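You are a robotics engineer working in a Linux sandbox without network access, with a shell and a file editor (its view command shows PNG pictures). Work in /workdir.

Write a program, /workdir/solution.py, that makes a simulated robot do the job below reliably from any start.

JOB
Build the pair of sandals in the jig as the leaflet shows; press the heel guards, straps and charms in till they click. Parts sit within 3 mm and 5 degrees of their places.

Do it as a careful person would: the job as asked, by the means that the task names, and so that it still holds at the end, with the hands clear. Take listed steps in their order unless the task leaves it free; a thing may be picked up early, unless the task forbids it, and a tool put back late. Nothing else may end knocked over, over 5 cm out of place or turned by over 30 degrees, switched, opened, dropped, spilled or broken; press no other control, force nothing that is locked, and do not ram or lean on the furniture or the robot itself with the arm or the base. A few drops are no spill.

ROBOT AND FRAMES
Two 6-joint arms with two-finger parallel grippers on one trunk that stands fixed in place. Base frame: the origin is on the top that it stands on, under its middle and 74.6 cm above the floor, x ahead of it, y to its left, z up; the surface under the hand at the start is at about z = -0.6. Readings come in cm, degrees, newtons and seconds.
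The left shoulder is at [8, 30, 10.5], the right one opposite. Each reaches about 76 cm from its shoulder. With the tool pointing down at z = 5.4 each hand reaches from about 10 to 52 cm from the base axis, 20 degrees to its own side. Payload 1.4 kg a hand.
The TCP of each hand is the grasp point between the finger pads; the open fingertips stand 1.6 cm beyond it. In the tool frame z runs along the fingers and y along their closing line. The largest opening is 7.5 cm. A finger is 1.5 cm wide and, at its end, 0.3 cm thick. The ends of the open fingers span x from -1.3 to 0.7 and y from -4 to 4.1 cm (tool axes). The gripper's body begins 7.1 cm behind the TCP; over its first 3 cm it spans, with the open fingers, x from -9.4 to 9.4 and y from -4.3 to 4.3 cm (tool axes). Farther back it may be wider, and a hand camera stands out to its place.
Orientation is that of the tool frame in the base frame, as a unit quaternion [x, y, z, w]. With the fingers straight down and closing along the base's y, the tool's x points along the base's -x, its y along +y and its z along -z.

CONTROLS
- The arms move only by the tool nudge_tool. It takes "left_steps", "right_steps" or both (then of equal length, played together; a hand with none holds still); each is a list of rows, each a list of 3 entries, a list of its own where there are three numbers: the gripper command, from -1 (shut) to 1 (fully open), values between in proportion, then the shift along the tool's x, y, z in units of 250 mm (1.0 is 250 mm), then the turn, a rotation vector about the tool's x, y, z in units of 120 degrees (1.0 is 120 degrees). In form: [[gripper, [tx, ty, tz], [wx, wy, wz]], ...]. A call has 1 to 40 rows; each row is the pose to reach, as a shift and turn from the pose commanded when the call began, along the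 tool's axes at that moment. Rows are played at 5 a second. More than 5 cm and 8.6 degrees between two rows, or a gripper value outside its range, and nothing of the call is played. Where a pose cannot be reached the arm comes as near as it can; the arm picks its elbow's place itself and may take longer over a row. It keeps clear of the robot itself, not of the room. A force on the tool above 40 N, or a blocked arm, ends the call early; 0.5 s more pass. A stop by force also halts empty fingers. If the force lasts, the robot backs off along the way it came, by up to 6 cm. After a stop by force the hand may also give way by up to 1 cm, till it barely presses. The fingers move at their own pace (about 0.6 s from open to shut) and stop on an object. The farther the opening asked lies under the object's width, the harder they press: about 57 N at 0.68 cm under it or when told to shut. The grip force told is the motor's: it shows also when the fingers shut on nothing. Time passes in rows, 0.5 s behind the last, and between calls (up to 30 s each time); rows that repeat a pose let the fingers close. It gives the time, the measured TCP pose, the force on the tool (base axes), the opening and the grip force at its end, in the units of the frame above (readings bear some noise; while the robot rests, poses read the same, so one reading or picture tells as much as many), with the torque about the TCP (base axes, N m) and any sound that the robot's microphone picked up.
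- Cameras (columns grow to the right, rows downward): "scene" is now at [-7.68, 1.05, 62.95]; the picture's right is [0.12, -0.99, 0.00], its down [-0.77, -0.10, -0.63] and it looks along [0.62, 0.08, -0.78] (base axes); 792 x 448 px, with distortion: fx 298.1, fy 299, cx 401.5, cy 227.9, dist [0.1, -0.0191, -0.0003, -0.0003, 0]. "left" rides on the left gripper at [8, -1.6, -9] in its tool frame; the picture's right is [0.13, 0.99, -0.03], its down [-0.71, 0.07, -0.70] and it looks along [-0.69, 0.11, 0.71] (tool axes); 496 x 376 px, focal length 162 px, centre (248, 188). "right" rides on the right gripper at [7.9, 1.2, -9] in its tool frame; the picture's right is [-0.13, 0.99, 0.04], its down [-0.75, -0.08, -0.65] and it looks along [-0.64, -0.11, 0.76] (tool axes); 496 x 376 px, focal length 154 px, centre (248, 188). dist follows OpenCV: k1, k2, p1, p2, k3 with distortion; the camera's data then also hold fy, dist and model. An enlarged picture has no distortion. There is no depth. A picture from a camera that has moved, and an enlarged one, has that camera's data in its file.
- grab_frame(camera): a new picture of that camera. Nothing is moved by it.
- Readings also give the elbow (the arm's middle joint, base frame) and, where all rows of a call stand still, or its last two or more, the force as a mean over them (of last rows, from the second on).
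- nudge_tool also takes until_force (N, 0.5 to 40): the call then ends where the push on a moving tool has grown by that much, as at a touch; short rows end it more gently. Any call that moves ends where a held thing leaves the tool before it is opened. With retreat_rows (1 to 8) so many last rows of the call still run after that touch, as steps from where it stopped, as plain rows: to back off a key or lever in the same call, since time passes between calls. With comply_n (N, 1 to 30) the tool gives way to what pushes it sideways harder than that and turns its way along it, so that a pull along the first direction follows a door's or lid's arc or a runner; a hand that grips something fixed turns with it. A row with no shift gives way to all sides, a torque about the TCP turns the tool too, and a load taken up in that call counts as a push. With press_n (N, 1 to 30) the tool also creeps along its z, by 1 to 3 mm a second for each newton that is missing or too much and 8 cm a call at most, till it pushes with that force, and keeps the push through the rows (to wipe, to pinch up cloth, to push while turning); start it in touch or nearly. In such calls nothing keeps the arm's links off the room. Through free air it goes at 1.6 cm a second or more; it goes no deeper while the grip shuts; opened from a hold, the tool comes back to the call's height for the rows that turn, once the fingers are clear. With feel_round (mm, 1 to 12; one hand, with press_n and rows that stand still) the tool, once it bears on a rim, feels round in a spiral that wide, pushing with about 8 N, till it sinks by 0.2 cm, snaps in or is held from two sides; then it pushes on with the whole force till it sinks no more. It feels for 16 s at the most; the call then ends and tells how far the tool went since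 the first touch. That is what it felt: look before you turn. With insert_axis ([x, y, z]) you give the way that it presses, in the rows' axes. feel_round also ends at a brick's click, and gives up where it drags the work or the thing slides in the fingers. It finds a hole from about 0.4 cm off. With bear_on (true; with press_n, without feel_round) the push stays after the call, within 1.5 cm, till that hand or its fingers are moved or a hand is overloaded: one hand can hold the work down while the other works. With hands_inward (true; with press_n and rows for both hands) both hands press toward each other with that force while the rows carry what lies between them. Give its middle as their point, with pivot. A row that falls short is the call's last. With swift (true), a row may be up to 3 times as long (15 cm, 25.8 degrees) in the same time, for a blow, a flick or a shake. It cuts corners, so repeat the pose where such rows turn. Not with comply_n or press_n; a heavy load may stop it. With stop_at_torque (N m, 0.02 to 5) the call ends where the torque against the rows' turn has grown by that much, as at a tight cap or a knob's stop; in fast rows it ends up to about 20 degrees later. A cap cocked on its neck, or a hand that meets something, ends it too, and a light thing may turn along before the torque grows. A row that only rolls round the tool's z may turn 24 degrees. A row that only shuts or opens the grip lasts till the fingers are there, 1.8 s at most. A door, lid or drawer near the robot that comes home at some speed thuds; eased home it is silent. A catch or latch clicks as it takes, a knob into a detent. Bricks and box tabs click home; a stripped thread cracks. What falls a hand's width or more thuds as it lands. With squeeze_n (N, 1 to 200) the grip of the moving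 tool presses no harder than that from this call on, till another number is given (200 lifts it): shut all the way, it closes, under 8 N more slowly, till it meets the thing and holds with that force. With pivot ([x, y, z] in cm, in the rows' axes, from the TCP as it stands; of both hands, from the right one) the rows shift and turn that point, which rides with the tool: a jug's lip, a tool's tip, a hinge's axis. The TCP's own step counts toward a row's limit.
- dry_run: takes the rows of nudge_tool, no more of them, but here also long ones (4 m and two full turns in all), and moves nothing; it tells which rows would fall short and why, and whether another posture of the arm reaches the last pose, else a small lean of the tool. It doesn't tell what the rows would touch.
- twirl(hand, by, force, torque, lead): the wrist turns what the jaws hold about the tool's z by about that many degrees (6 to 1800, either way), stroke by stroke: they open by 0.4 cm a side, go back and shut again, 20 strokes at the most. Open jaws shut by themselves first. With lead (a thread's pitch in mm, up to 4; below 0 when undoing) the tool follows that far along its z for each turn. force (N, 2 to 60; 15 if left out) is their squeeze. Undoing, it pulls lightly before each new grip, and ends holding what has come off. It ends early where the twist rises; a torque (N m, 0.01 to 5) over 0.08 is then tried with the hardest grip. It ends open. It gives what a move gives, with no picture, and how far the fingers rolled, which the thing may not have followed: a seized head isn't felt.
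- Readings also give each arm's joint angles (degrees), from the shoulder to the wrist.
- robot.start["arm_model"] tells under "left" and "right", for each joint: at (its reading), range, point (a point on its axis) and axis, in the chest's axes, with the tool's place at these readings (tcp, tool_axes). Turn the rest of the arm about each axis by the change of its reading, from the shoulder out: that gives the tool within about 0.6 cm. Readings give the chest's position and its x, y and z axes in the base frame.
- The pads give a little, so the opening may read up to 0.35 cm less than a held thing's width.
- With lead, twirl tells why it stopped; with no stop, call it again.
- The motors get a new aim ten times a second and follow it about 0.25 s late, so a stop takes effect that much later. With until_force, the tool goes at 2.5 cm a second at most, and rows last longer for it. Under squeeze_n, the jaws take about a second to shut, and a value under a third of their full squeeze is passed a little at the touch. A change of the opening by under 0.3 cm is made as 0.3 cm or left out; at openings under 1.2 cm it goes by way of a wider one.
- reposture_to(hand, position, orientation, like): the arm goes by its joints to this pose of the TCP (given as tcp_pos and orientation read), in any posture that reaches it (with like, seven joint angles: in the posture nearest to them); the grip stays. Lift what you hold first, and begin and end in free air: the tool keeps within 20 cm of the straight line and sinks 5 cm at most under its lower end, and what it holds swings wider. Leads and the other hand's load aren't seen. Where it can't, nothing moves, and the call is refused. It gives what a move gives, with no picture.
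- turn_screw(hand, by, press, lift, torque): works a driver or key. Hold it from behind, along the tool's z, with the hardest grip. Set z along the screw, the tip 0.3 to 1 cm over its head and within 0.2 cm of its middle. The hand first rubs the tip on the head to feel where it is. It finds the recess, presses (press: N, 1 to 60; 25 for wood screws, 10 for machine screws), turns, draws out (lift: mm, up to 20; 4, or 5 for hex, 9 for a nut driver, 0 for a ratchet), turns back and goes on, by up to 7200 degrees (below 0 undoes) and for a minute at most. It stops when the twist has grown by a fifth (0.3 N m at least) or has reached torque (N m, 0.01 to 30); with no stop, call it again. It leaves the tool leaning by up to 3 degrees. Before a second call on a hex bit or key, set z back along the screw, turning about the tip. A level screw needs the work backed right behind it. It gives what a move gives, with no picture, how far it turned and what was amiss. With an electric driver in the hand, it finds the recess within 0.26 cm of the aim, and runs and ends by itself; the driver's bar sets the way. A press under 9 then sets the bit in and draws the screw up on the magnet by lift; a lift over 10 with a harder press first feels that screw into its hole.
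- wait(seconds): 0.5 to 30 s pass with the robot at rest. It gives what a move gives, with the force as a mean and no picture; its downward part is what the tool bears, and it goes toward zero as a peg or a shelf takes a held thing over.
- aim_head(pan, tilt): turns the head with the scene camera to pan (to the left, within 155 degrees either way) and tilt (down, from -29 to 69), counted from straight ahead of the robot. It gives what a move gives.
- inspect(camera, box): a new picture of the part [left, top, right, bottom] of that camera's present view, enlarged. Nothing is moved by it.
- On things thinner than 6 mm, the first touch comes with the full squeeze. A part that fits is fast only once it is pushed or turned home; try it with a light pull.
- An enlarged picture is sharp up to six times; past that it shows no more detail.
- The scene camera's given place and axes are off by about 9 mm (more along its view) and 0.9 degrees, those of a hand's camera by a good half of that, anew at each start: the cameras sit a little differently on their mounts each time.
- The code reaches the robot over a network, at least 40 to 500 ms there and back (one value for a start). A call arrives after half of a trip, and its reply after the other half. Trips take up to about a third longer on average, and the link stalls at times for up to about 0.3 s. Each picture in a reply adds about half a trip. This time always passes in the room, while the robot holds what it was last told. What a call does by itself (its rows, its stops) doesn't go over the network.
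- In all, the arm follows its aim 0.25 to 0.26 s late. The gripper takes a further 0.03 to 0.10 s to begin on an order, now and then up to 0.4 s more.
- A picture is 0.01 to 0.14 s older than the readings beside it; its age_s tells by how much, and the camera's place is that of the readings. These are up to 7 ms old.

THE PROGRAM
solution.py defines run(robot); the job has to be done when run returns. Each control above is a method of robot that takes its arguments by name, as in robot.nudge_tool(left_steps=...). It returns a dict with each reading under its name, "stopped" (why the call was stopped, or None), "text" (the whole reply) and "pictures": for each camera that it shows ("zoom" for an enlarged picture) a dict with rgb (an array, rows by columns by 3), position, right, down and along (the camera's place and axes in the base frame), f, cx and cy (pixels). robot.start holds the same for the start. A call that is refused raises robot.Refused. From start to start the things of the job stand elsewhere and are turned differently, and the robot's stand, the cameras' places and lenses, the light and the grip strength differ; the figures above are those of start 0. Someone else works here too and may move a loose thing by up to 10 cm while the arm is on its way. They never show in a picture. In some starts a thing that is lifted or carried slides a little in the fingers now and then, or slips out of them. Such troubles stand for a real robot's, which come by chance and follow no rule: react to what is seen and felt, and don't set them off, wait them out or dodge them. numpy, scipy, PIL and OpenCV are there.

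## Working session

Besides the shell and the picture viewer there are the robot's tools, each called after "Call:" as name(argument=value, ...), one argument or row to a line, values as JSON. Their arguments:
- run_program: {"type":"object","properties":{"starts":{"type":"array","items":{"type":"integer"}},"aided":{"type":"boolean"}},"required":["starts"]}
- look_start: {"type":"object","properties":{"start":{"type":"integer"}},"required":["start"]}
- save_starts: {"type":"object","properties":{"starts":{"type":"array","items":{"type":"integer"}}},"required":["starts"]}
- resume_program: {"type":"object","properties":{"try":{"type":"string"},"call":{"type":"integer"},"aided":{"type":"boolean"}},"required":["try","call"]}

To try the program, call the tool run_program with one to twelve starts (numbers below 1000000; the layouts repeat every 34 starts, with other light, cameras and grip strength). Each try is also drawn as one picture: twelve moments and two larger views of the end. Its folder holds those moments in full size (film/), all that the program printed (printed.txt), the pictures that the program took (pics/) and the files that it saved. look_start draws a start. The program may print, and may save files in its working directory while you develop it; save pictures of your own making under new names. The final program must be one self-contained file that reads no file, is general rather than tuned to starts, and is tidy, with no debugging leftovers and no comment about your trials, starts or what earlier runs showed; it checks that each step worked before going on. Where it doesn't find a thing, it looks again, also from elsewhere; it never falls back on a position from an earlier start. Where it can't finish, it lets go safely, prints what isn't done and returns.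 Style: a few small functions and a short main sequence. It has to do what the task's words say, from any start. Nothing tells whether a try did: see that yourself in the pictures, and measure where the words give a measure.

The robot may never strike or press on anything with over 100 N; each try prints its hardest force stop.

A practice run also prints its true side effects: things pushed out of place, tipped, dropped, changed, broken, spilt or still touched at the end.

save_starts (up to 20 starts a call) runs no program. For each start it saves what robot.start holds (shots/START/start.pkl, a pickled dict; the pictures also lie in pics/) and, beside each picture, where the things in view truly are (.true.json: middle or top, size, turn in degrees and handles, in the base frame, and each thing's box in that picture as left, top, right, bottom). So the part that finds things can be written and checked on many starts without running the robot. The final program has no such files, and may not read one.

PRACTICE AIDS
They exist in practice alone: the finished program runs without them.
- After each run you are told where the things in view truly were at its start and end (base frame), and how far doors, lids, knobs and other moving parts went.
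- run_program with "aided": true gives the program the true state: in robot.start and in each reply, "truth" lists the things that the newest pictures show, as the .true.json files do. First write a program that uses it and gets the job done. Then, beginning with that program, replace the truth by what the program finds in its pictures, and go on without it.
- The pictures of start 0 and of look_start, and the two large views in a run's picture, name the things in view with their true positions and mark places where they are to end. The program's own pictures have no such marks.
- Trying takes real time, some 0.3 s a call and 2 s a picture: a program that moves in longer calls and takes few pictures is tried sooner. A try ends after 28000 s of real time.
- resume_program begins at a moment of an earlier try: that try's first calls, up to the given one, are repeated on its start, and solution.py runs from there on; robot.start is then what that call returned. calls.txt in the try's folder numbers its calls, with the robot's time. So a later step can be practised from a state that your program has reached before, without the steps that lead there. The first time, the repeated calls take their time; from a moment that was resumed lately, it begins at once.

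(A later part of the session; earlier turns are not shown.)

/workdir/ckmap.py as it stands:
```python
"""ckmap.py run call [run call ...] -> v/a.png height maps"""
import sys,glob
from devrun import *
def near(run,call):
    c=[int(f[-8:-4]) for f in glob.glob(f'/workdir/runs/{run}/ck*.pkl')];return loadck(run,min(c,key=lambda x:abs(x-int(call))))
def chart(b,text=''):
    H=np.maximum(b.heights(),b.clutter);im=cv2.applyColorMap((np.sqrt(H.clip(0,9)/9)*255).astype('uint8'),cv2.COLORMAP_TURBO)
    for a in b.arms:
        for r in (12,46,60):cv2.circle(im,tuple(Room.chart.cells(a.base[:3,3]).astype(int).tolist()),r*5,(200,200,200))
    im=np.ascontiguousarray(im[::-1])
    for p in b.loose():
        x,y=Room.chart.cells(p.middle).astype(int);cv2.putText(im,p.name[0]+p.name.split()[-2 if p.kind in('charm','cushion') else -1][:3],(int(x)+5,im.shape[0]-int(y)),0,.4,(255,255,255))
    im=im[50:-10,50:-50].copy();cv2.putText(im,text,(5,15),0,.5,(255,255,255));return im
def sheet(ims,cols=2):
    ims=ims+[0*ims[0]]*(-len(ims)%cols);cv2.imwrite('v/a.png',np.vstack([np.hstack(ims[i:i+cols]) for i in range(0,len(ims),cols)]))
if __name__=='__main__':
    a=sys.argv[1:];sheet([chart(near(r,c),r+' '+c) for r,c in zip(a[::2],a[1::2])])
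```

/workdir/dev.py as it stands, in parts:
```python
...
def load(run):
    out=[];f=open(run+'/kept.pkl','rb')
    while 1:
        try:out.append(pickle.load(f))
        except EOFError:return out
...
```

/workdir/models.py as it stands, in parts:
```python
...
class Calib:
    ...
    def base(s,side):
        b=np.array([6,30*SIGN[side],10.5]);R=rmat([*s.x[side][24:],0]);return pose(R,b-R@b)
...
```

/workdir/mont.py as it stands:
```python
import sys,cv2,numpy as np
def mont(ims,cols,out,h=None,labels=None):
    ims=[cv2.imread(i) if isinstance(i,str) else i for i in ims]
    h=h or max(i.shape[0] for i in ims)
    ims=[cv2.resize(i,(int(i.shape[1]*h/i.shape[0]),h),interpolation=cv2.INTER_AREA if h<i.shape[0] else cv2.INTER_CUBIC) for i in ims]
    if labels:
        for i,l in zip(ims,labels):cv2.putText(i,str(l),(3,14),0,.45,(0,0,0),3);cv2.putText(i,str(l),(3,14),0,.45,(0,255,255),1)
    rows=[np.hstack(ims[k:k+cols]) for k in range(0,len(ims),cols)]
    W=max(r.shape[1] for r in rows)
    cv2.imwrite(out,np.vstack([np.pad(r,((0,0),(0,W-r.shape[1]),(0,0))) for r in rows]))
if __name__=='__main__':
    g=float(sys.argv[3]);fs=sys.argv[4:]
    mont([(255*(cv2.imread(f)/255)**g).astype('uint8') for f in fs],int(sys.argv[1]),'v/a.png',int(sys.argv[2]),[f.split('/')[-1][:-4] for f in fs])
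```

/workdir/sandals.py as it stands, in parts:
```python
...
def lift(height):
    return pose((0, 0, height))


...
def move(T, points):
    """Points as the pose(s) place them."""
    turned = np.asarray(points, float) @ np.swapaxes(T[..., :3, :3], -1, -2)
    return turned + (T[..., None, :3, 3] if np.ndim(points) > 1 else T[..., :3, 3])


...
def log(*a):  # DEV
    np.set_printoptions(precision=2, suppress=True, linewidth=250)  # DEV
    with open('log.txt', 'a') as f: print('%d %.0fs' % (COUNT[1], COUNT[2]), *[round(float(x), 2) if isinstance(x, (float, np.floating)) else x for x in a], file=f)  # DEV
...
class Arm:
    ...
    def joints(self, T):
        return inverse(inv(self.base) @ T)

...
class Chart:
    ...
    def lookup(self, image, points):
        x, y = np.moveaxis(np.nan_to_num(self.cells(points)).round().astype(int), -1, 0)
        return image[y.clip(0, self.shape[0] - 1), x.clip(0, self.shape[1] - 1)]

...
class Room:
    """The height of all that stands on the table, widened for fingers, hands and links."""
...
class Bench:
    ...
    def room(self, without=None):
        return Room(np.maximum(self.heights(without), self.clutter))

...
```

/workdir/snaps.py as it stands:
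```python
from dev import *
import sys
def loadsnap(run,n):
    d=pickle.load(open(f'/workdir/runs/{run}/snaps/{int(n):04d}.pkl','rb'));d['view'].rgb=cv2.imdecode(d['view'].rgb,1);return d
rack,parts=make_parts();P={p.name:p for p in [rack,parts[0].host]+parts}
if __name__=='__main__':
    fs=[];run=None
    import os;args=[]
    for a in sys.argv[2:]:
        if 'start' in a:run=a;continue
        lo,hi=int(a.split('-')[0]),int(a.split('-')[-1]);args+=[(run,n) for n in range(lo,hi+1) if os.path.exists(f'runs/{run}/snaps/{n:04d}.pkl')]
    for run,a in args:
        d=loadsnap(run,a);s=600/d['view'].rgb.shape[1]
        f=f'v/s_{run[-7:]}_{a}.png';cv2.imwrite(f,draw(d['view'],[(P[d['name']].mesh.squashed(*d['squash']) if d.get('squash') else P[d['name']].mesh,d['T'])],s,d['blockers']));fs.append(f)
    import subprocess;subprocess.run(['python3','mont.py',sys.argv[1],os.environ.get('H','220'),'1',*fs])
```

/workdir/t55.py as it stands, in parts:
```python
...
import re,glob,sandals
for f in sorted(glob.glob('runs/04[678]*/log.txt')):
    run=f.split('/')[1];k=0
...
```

View /workdir/v/a.png

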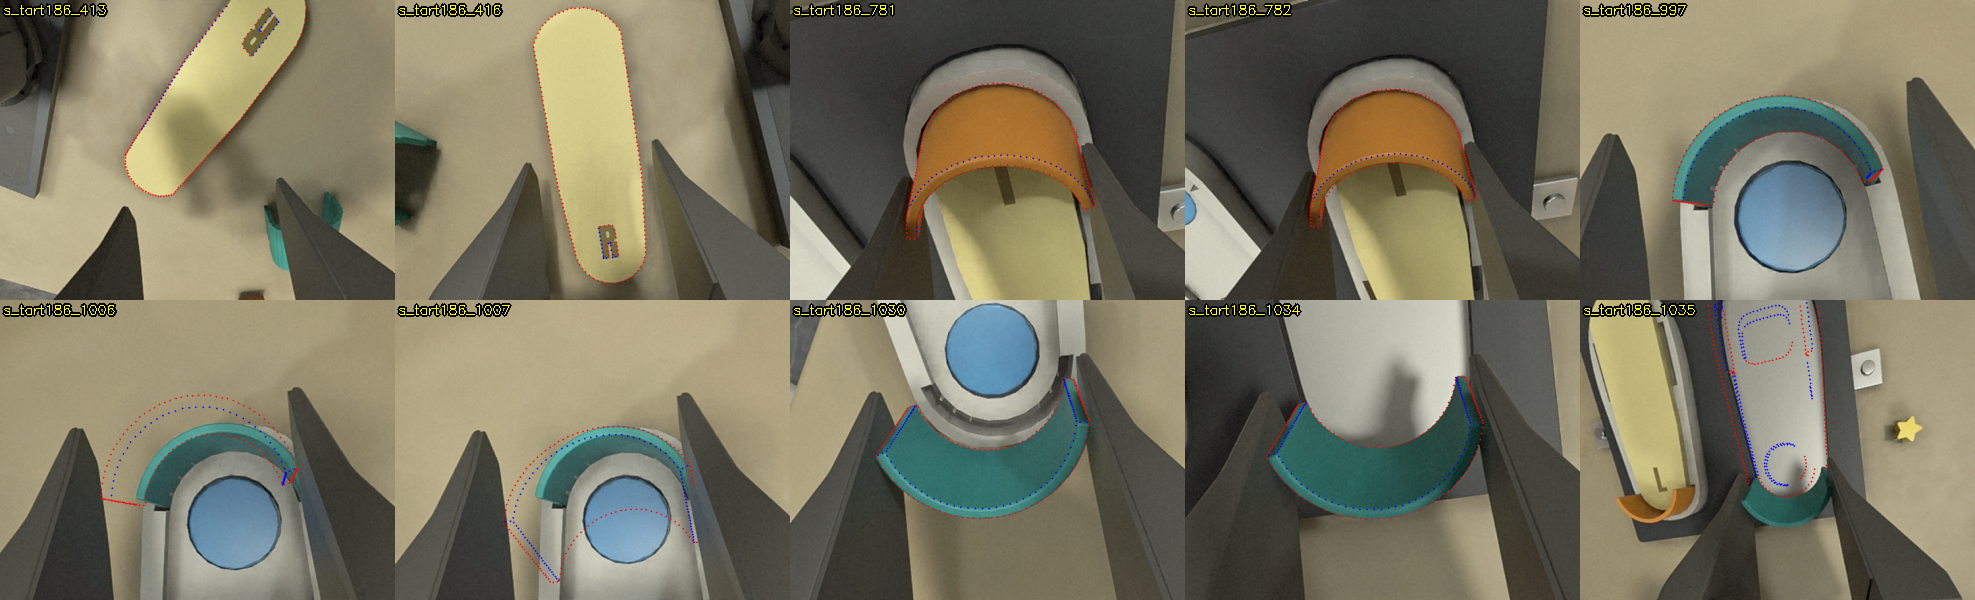

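```bash
cd /workdir && export OPENBLAS_NUM_THREADS=1; W=150 ./L 050_start186 "push" | awk '$1>915&&$1<988'; cat > t64.py <<'EOF'
from ckmap import *
from snaps import loadsnap
np.set_printoptions(precision=2,suppress=True,linewidth=170)
b=near('050_start186',424);d=loadsnap('050_start186',429);T=lift(-1.8)@d['tool'];r=b.room(b.parts[7])
P=move(T,BODY);h=P[:,2]-Room.chart.lookup(r.wide,P);k=h.argsort()[:4];print(T,BODY[k],P[k],h[k],b.arms[1].base[:3,3],b.arms[1].joints(T))
EOF
python3 t64.py
```

```text
916 refit teal guard .78 [.03 .01 -.02 .34 -.5 1.27]
921 rec teal guard .9 [-.02 -.17 .18 .7 .27 1.31] tilt .75 low .15 
921 direct teal guard left 1.77 sole [5. -5.63] tilt .0 .0 tool .0 .0 pad [1.28 1.4] w 4.89 5.99
924 refit teal guard .9 [.1 .13 .13 .05 .43 .05]
925 felt inf
931 TEXT stopped in row 3 (left hand): the held thing left the tool; the commanded pose is now the measured one
931 STOP stopped in row 3 (left hand): the held thing left the tool; the commanded pose is now the measured one [11.12 12.01 114.38 51.4 -3.41 -103.08
933 gripped teal guard width 4.72 of 4.89 force 1.5 [-.03 .01 .02 .06 -. .07]
935 refit teal guard .87 [-.06 -.1 -.11 .07 .08 1.49]
935 put teal guard right sole .01 lean .0 grasp off [.13 -.04 -.03 -.19 -.09 1.61]
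939 refit teal guard .84 [-.02 .02 -.02 -.11 .42 .44]
940 refit right sole .74 [.04 -.03 -.15 -.11 .1 .56]
948 refit teal guard .76 [-.02 .18 .1 1.27 .14 .28]
948 depth .5 [.09 .07 .76 1.06 .07 .29]
952 refit right sole .76 [.05 -.06 -.05 -.37 .24 .64]
953 refit teal guard .85 [-.03 -.01 -.03 .79 .23 3.42]
953 misfit teal guard .07 -.03 3.43 clicked False
966 refit right sole .72 [.11 -.04 -.09 .14 .87 .2]
967 refit teal guard .81 [-.01 -.05 .07 .31 -.37 3.58]
967 misfit teal guard .09 .08 3.58 clicked False
967 turn_over
969 refit right sole .77 [.11 -.03 -.01 -.08 .47 .21]
970 refit teal guard .84 [-. -.05 .04 .34 -.32 3.61]
970 aside teal guard right 31.75 None [51.54 -.87] tilt 179.55 132.0 tool 17.7 30.18 pad [.82 1.71] w 4.89 5.99
973 refit teal guard .74 [.09 -.05 .06 .54 -.18 -.18]
974 felt inf
978 gripped teal guard width 4.84 of 4.89 force 33.5 [.08 .08 .01 -.01 .02 -.11]
980 refit teal guard .64 [-. -.12 .03 2.35 -.49 -1.1]
980 put teal guard None .83 lean .0 grasp off [-.09 -.01 .07 -.33 2.25 -1.3]
983 refit teal guard .61 [-. .02 .03 -.21 -.57 -1.01]
[[  0.74  -0.08   0.67  25.59]
 [ -0.06  -1.    -0.06 -13.58]
 [  0.67   0.    -0.74   1.76]
 [  0.     0.     0.     1.  ]] [[-9.4  -4.6  -7.1 ]
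 [-9.4  -3.07 -7.1 ]
 [-9.4  -1.53 -7.1 ]
 [-9.4   0.   -7.1 ]] [[ 14.26  -8.06   0.68]
 [ 14.14  -9.59   0.69]
 [ 14.02 -11.12   0.7 ]
 [ 13.9  -12.65   0.71]] [0.68 0.69 0.7  0.71] [ 30.85 -24.93  10.77] [ 54.37  20.15 131.68  67.02  17.67 -22.12]
```

```bash
cd /workdir && export OPENBLAS_NUM_THREADS=1; cat > t65.py <<'EOF'
from dev import *
import re,os
rows=[]
for r in sorted(glob.glob('runs/04[6-9]*')+glob.glob('runs/05*')):
    if r.endswith('174'):continue
    L=open(r+'/log.txt').read().split('\n')
    for i,l in enumerate(L):
        if ' felt ' in l and 'refit' in L[i-1]:
            f=f"{r}/snaps/{int(L[i-1].split()[0]):04d}.pkl"
            if not os.path.exists(f):continue
            T=pickle.load(open(f,'rb'))['tool'];j=i
            while j<len(L)-1 and 'gripped' not in L[j] and 'TROUBLE' not in L[j]:j+=1
            z=float(re.sub(r'[\[\]]',' ',L[j-1]).split()[6]) if 'settle' in L[j-1] else np.nan
            rows.append((np.degrees(np.arcsin(T[2,0])),float(l.split()[-1]),z,'guard' in L[i-1] or 'strap' in L[i-1] or 'sole' in L[i-1]))
R=np.array(rows)
for lo in range(-57,52,6):
    k=(R[:,0]>lo)&(R[:,0]<=lo+6);f=R[k,1];f=f[np.isfinite(f)];z=R[k&(R[:,3]==0),2];z=z[np.isfinite(z)]
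    print(lo+3,k.sum(),'felt',len(f),np.percentile(f,[10,50,90]) if len(f) else '','settle z',len(z),np.percentile(z,[10,50,90]) if len(z) else '')
EOF
python3 t65.py; ls runs/008_start0/pics | head -12; python3 mont.py 2 450 .7 runs/050_start177/film/$(ls runs/050_start177/film | sed -n 7p) runs/008_start0/pics/005*png
```

```text
-54 1 felt 0  settle z 0 
-48 19 felt 0  settle z 0 
-42 99 felt 15 [-0.24 -0.13 -0.05] settle z 19 [-0.07  0.01  0.06]
-36 15 felt 9 [-0.22 -0.17 -0.1 ] settle z 11 [-0.1  -0.05  0.03]
-30 23 felt 9 [-0.21 -0.15 -0.05] settle z 12 [-0.24 -0.    0.07]
-24 36 felt 12 [-0.21 -0.15 -0.09] settle z 16 [-0.04  0.    0.09]
-18 33 felt 10 [-0.21 -0.17 -0.1 ] settle z 18 [-0.14 -0.01  0.12]
-12 55 felt 22 [-0.24 -0.18 -0.03] settle z 36 [-0.15 -0.01  0.1 ]
-6 68 felt 24 [-0.25 -0.21 -0.16] settle z 41 [-0.06  0.01  0.06]
0 313 felt 132 [-0.25 -0.19 -0.11] settle z 186 [-0.08  0.01  0.08]
6 45 felt 13 [-0.22 -0.16 -0.11] settle z 17 [-0.12 -0.01  0.07]
12 58 felt 20 [-0.19 -0.14 -0.1 ] settle z 25 [-0.15  0.01  0.08]
18 17 felt 7 [-0.16 -0.11  0.01] settle z 9 [-0.05 -0.03  0.06]
24 14 felt 2 [0.04 0.14 0.23] settle z 5 [-0.06 -0.02  0.09]
30 6 felt 4 [-0.1  -0.08  0.02] settle z 5 [-0.28 -0.1  -0.01]
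36 9 felt 0  settle z 3 [0.   0.1  0.12]
42 37 felt 1 [0.21 0.21 0.21] settle z 26 [0.65 0.69 0.74]
48 3 felt 0  settle z 0 
54 0 felt 0  settle z 0 ls: cannot access 'runs/008_start0/pics': No such file or directory
[ WARN:0@0.026] global loadsave.cpp:275 findDecoder imread_('runs/008_start0/pics/005*png'): can't open/read file: check file path/integrity
Traceback (most recent call last):
  File "/workdir/mont.py", line 13, in <module>
    mont([(255*(cv2.imread(f)/255)**g).astype('uint8') for f in fs],int(sys.argv[1]),'v/a.png',int(sys.argv[2]),[f.split('/')[-1][:-4] for f in fs])
                ~~~~~~~~~~~~~^~~~
TypeError: unsupported operand type(s) for /: 'NoneType' and 'int'
```

View /workdir/v/a.png

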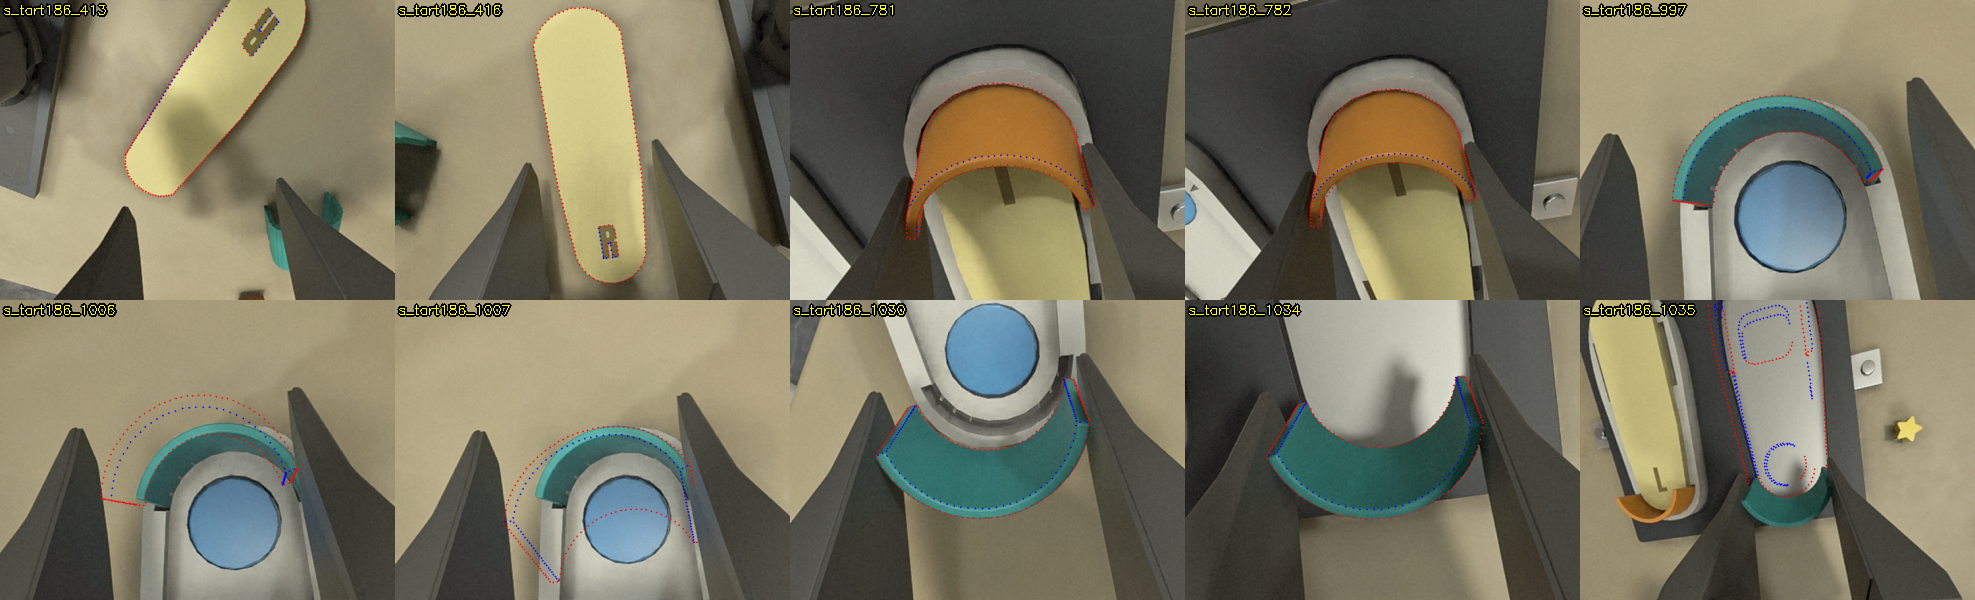

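```bash
cd /workdir && for r in runs/048* runs/050*; do awk -v r=$r '/turn_over/{f=1} f&&/ aside .*guard/{a=$0;sub(/.*tool/,"tool",a);sub(/ w .*/,"",a)} f&&/gripped.*guard/{print substr(r,15),$1,$8,$12,a;f=0}' $r/log.txt; done; grep -c "turn_over" runs/050*/log.txt; grep "misfit.*guard.*True" runs/050*/log.txt | wc -l
```

```text
110 1605 4.88 43.4 tool 8.06 42.04 pad [1.14 1.52]
111 935 4.85 35.2 tool 11.61 36.1 pad [0.99 1.62]
85 907 4.84 37.7 tool 0.53 48.0 pad [1.28 1.4 ]
85 1072 4.8 35.9 tool 5.34 42.04 pad [1.14 1.92]
170 982 4.86 36.8 tool 12.55 36.1 pad [0.99 1.62]
171 890 4.84 35.6 tool 6.18 42.04 pad [1.14 1.52]
172 526 4.83 32.8 tool 1.32 48.0 pad [1.28 1.4 ]
172 670 4.83 32.0 tool 0.4 48.0 pad [1.28 1.4 ]
173 814 4.85 33.2 tool 5.86 42.04 pad [1.14 1.52]
174 1433 4.84 42.9 tool 11.63 36.1 pad [0.99 1.62]
174 1628 4.84 33.5 tool 5.62 42.04 pad [1.14 1.52]
175 1135 4.88 28.9 tool 5.87 42.04 pad [1.14 1.52]
175 1275 4.86 29.1 tool 3.4 48.0 pad [1.28 1.4 ]
176 481 4.87 40.6 tool 12.65 36.1 pad [0.99 1.62]
176 639 4.87 42.1 tool 6.32 42.04 pad [1.14 1.52]
180 564 4.86 32.8 tool 24.07 24.29 pad [0.65 1.78]
180 723 4.86 31.3 tool 25.17 24.29 pad [0.65 1.78]
186 978 4.84 33.5 tool 17.7 30.18 pad [0.82 1.71]
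186 1493 4.84 32.7 tool 0.74 0.18 pad [1.28 1.4 ]
runs/050_start170/log.txt:1
runs/050_start171/log.txt:1
runs/050_start172/log.txt:2
runs/050_start173/log.txt:1
runs/050_start174/log.txt:2
runs/050_start175/log.txt:2
runs/050_start176/log.txt:2
runs/050_start177/log.txt:0
runs/050_start180/log.txt:2
runs/050_start186/log.txt:2
19
```

```bash
cd /workdir && export OPENBLAS_NUM_THREADS=1; W=150 ./L 050_start173 "push\|refit" | awk '$1>400&&$1<470'; W=150 ./L 050_start186 "push" | awk '$1>1481&&$1<1524'; python3 ckmap.py 050_start173 420 050_start171 505 050_start186 1510 050_start175 660
```

```text
411 rec left footbed .74 [.38 -.11 -.17 .54 .01 4.6] tilt .54 low -.21 
411 shove left footbed right [23.68 19.76 .43] [-1.98 1.98 .] 6.07 side .11 axis .0
426 rec left footbed .84 [1.58 -1.38 -.05 .14 .09 .33] tilt .17 low -.07 
426 shove left footbed right [23.85 19.8 .43] [-1.98 1.98 .] 2.53 side -.04 axis .0
438 rec left footbed .81 [1.5 -1.3 -.11 .76 .23 .07] tilt .79 low -.18 
438 shove left footbed right [23.94 19.9 .43] [-1.4 2.42 .] 2.22 side -.01 axis .0
452 rec left footbed .74 [.76 -1.77 -.19 .64 -.23 -.54] tilt .68 low -.23 
452 shove left footbed right [23.69 19.86 .43] [-1.98 1.98 .] 3.76 side -.04 axis .0
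466 rec left footbed .84 [1.59 -1.47 -.06 .18 .08 .4] tilt .19 low -.08 
466 shove left footbed right [23.87 19.8 .43] [-2.42 1.4 .] 5.62 side .1 axis .0
1484 rec orange strap .9 [.08 .01 .04 .33 .21 -.11] tilt .39 low .02 
1484 aside teal guard right 19.94 None [48.26 1.88] tilt 179.26 179.82 tool .74 .18 pad [1.28 1.4] w 4.89 5.99
1488 refit teal guard .7 [.01 -.06 -.02 -1.11 -.77 .02]
1489 felt inf
1493 gripped teal guard width 4.84 of 4.89 force 32.7 [-.1 -.13 .02 . -.03 .2]
1495 refit teal guard .76 [-.02 -.07 .04 1.35 -.22 -1.]
1495 put teal guard None .02 lean .0 grasp off [-.09 -.02 .03 -.24 1.42 -.77]
1497 refit teal guard .83 [.02 .01 -.01 .13 .31 .32]
1503 rec orange strap .92 [.08 -.01 .08 .3 .15 -.21] tilt .33 low .07 
1503 shove blue ball left [-1.77 27.93 .7] [-4.8 -8.31 .] 40.28 side .61 axis .0
1507 refit blue ball .95 [. -.14 -.08 .3 -.25 -.12]
1517 rec orange strap 1.05 [-.12 .13 -.01 .45 -.22 -.11] tilt .5 low -.05 
1521 rec blue ball -.07 [-.79 1.42 2.38 -6.49 52.29 -88.15] tilt 47.24 low 2.41 
1523 rec blue ball -.01 [.92 -.28 2.34 7.17 2.09 .87] tilt 7.47 low 2.33 
```

View /workdir/v/a.png

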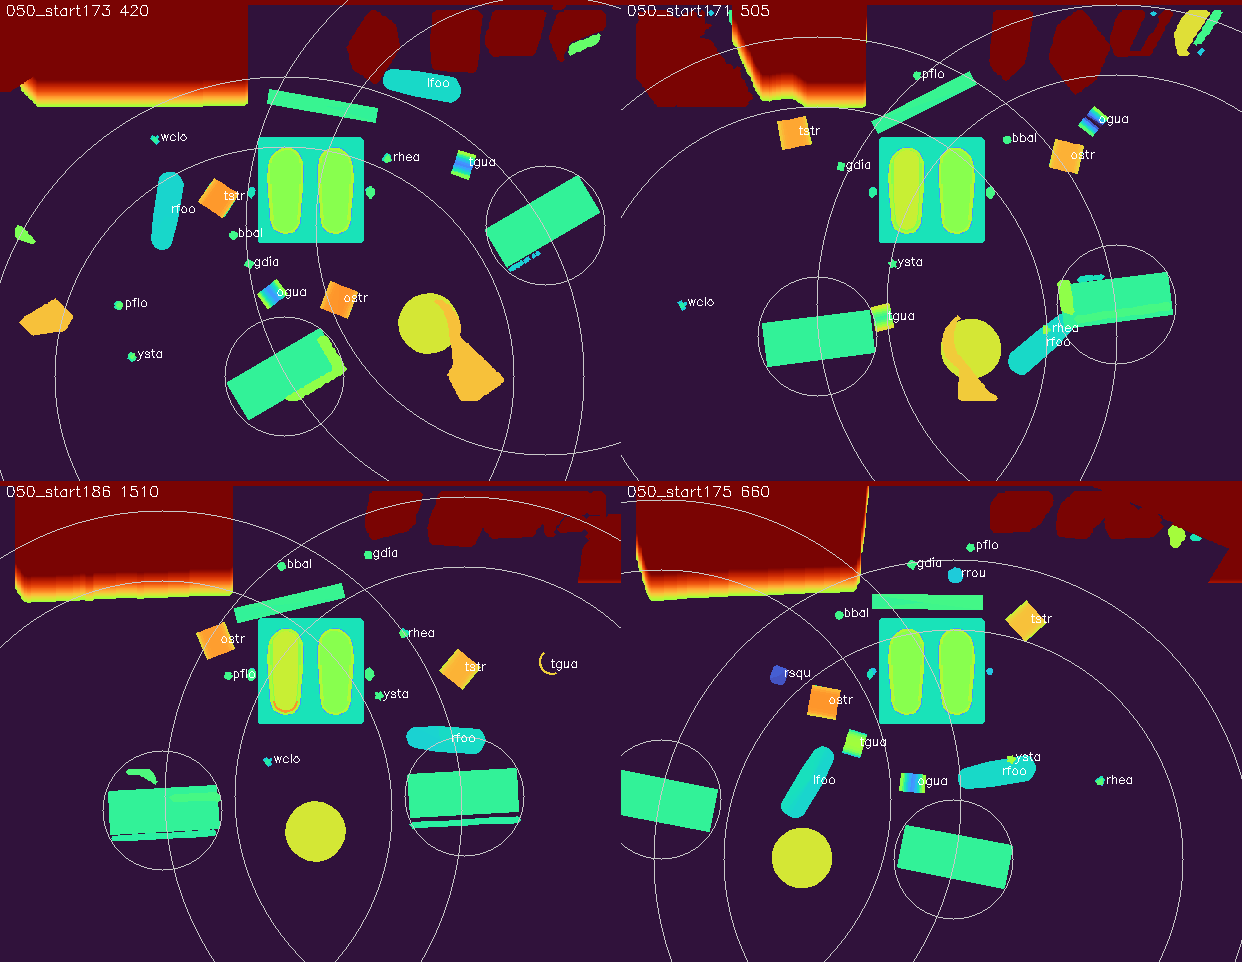

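```bash
cd /workdir && export OPENBLAS_NUM_THREADS=1; H=330 python3 snaps.py 5 050_start173 411-420 050_start171 500-510 530-536 640-645 050_start186 1507 1526-1531; W=150 ./L 050_start171 "push\|refit" | awk '$1>500&&$1<646' | grep -v "SLANT\|STOP\|TROUBLE" | head -40
```

```text
504 misfit left footbed .05 .15 .27 clicked False
504 == right footbed real 822 cpu 102
508 rec right footbed .87 [.1 .01 .07 -.92 .08 -.09] tilt .92 low -.03 
508 shove red heart right [23.14 -27.89 1.5] [-4.8 8.31 .] .54 side -.01 axis .5
509 TEXT right hand out of reach, approached as far as the arm can: row 3 (row 3: the arm would meet the robot's body; short by .5 cm and 1.0 degrees)
514 rec right footbed .8 [-.14 .3 -.08 1.59 .79 .27] tilt 1.78 low -.21 
514 shove red heart right [23.14 -27.89 1.5] [-6.79 6.79 .] 12.01 side -.19 axis .71
515 TEXT right hand out of reach, approached as far as the arm can: row 3 (row 3: the arm would meet the robot's body; short by 1.8 cm and 5.0 degrees
520 rec right footbed .81 [-.07 -.16 .3 -.6 .49 .03] tilt .77 low .2 
520 shove red heart right [23.14 -27.89 1.5] [-6.79 6.79 .] 6.61 side -.03 axis .71
534 rec right footbed .82 [.09 .17 -.11 1.79 .72 .07] tilt 1.93 low -.26 
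536 rec red heart -.09 [1.03 -.23 -.8 -34.35 154.6 -65.31] tilt 90.93 low .1 
538 rec red heart -.07 [-2.63 .69 1.63 -33.04 32.14 72.97] tilt 47.6 low 2.53 
539 TEXT right hand out of reach, approached as far as the arm can: row 19 (row 19: the arm would meet the robot's body; short by 1.0 cm and 6.0 degre
541 == red heart real 889 cpu 125
543 look_over [17.48 -22.23 .] []
545 rec red heart .77 [-.02 .14 -.17 1.18 -2.25 -.91] tilt 90.3 low -.21 
545 == right footbed real 895 cpu 127
547 rec right footbed .83 [.07 -.09 -.09 1.74 .62 -.02] tilt 1.84 low -.24 
547 shove red heart right [21.77 -24.41 .51] [-4.59 -2.65 .] 13.13 side -.1 axis 1.0
548 TEXT right hand out of reach, approached as far as the arm can: row 3 (row 3: the arm would meet the robot's body; short by 1.1 cm and 3.0 degrees
553 rec right footbed .82 [-.05 -.13 .29 -.8 .36 -.12] tilt .88 low .18 
553 shove red heart right [21.77 -24.41 .51] [-4.59 -2.65 .] 13.67 side -.07 axis 1.0
554 TEXT right hand out of reach, approached as far as the arm can: row 24 (row 24: the arm would meet the robot's body; short by 3.2 cm and 5.0 degre
558 rec right footbed .76 [.02 .17 -.06 1.45 .63 .05] tilt 1.59 low -.18 
558 shove red heart left [21.77 -24.41 .51] [-5.12 -1.37 .] 6.35 side -.1 axis .96
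564 rec red heart .71 [-.16 -.46 -.34 -2.45 -1.72 .07] tilt 90.25 low -.37 
577 rec right footbed .83 [.12 -.04 -.09 1.67 .55 .1] tilt 1.76 low -.24 
579 rec red heart .18 [2.54 .42 -2.84 -79.61 91.51 40.38] tilt 34.29 low -2.88 
580 TEXT right hand out of reach, approached as far as the arm can: row 19 (row 19: the arm would meet the robot's body; short by .6 cm and 3.0 degree
584 rec red heart .23 [2.61 .78 -3.71 -81.06 92.17 41.35] tilt 35.7 low -3.75 
584 == red heart real 963 cpu 149
586 look_over [17.26 -26.04 .] []
588 rec red heart .57 [-.16 -.05 .14 -3.98 .47 .35] tilt 86.87 low .24 
588 == right footbed real 968 cpu 151
591 rec right footbed .83 [-.03 -.1 .17 -.38 .06 .05] tilt .39 low .13 
591 shove red heart right [20.28 -26.24 .51] [-4.8 . .] 5.17 side .02 axis .32
604 rec right footbed .83 [-.01 .13 -.09 1.65 .53 -.22] tilt 1.73 low -.24 
606 TEXT right hand out of reach, approached as far as the arm can: row 8 (row 8: the arm would meet the robot's body; short by .6 cm and 1.0 degrees)
611 rec red heart .07 [-1.37 -1.25 .44 -74.46 -49.96 -8.05] tilt 57.46 low .49 
```

View /workdir/v/a.png

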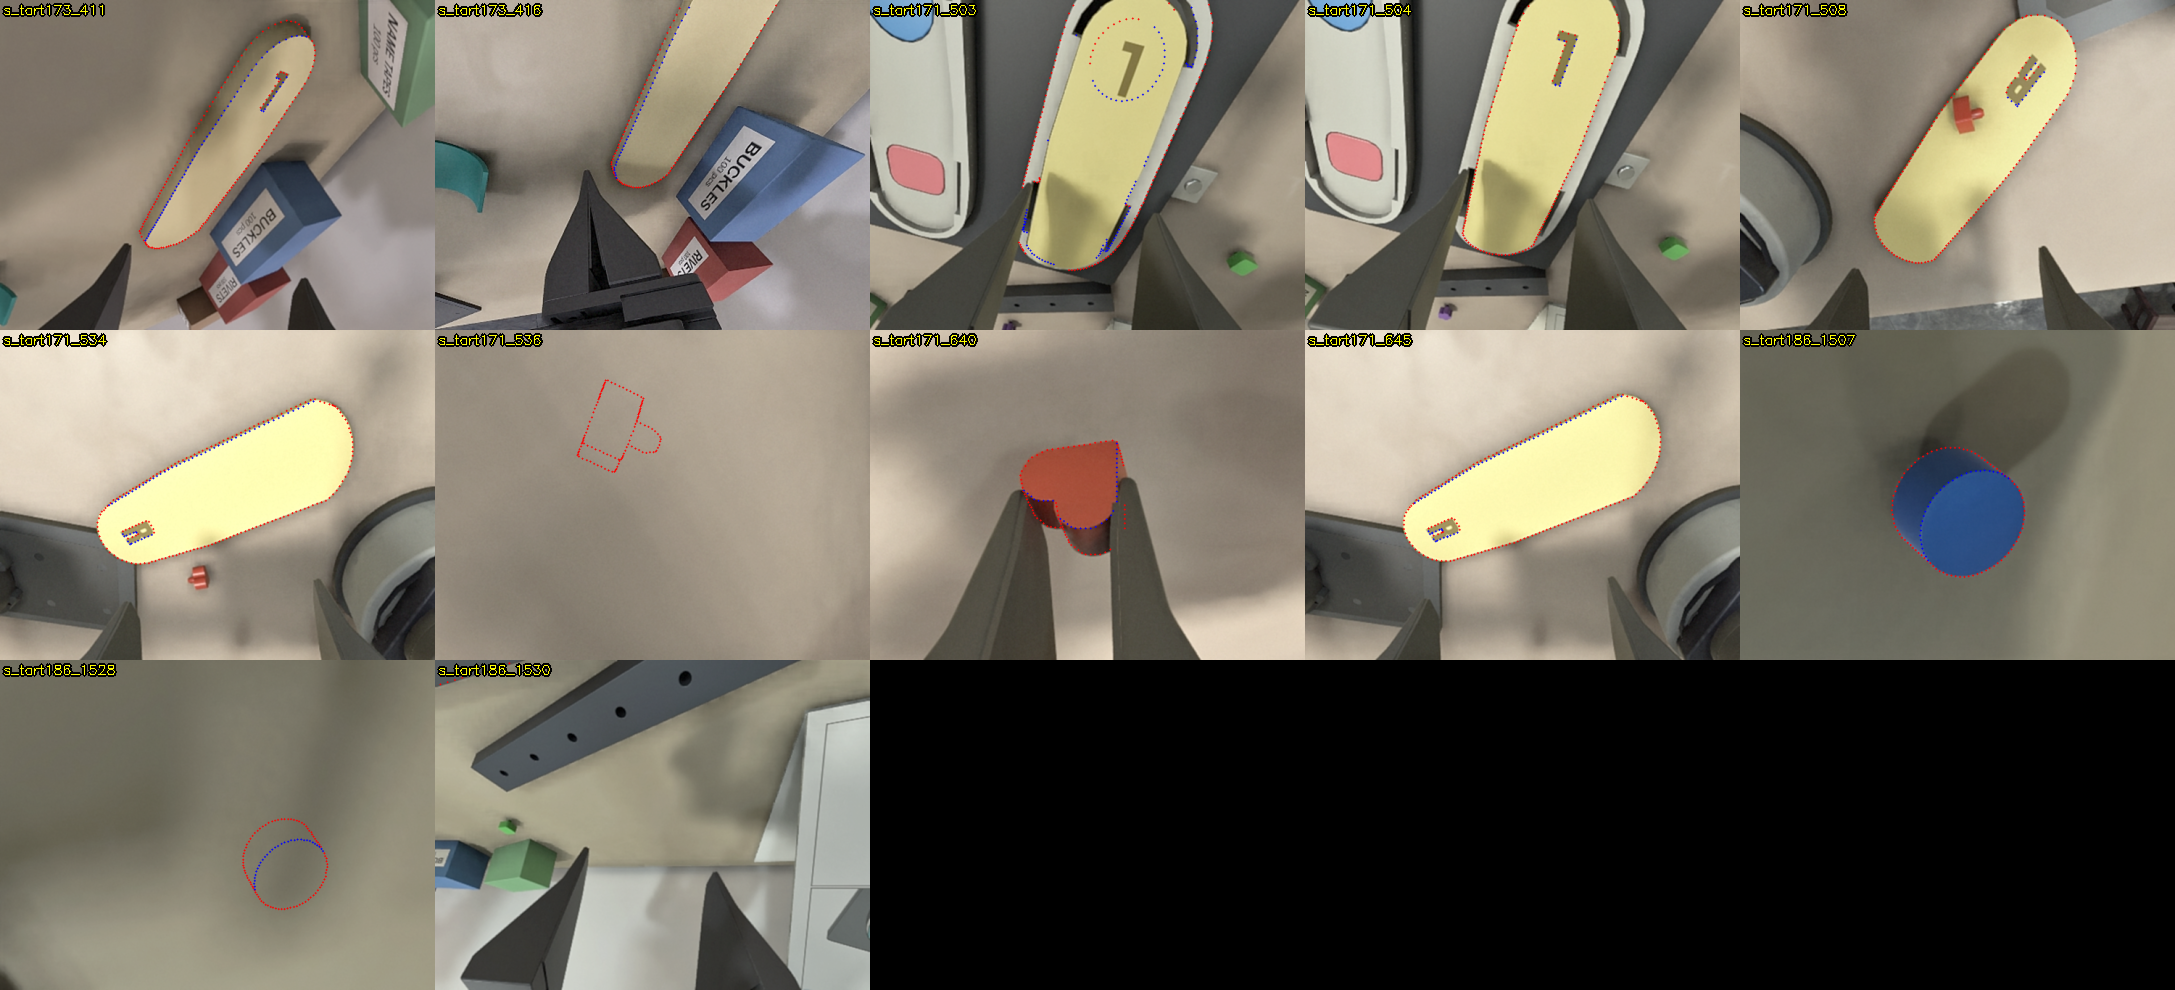

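```bash
cd /workdir && export OPENBLAS_NUM_THREADS=1; python3 - <<'EOF'
import json,glob,cv2,numpy as np
S={}
for f in glob.glob('shots/*/pics/*.true.json'):
    for o in json.load(open(f))['things']:S.setdefault(o['name'],set()).add(tuple(o['size']))
for k,v in S.items():
    if not any(w in k for w in('charm','sandal','cushion','guard','footbed')):print(k,sorted(v)[:3])
fs=sorted(glob.glob('runs/050_start171/film/*'));print([f.split('/')[-1] for f in fs])
ims=[cv2.resize(cv2.imread(f)[90:300,400:760],None,fx=1,fy=1) for f in fs[:12]]
cv2.imwrite('v/a.png',np.vstack([np.hstack(ims[i:i+4]) for i in(0,4,8)]))
EOF
```

```text
['00_0s.png', '01_87s.png', '02_152s.png', '03_328s.png', '04_641s.png', '05_885s.png', '06_1208s.png', '07_1492s.png', '08_2050s.png', '09_2795s.png', '10_3099s.png', '11_3495s.png']
```

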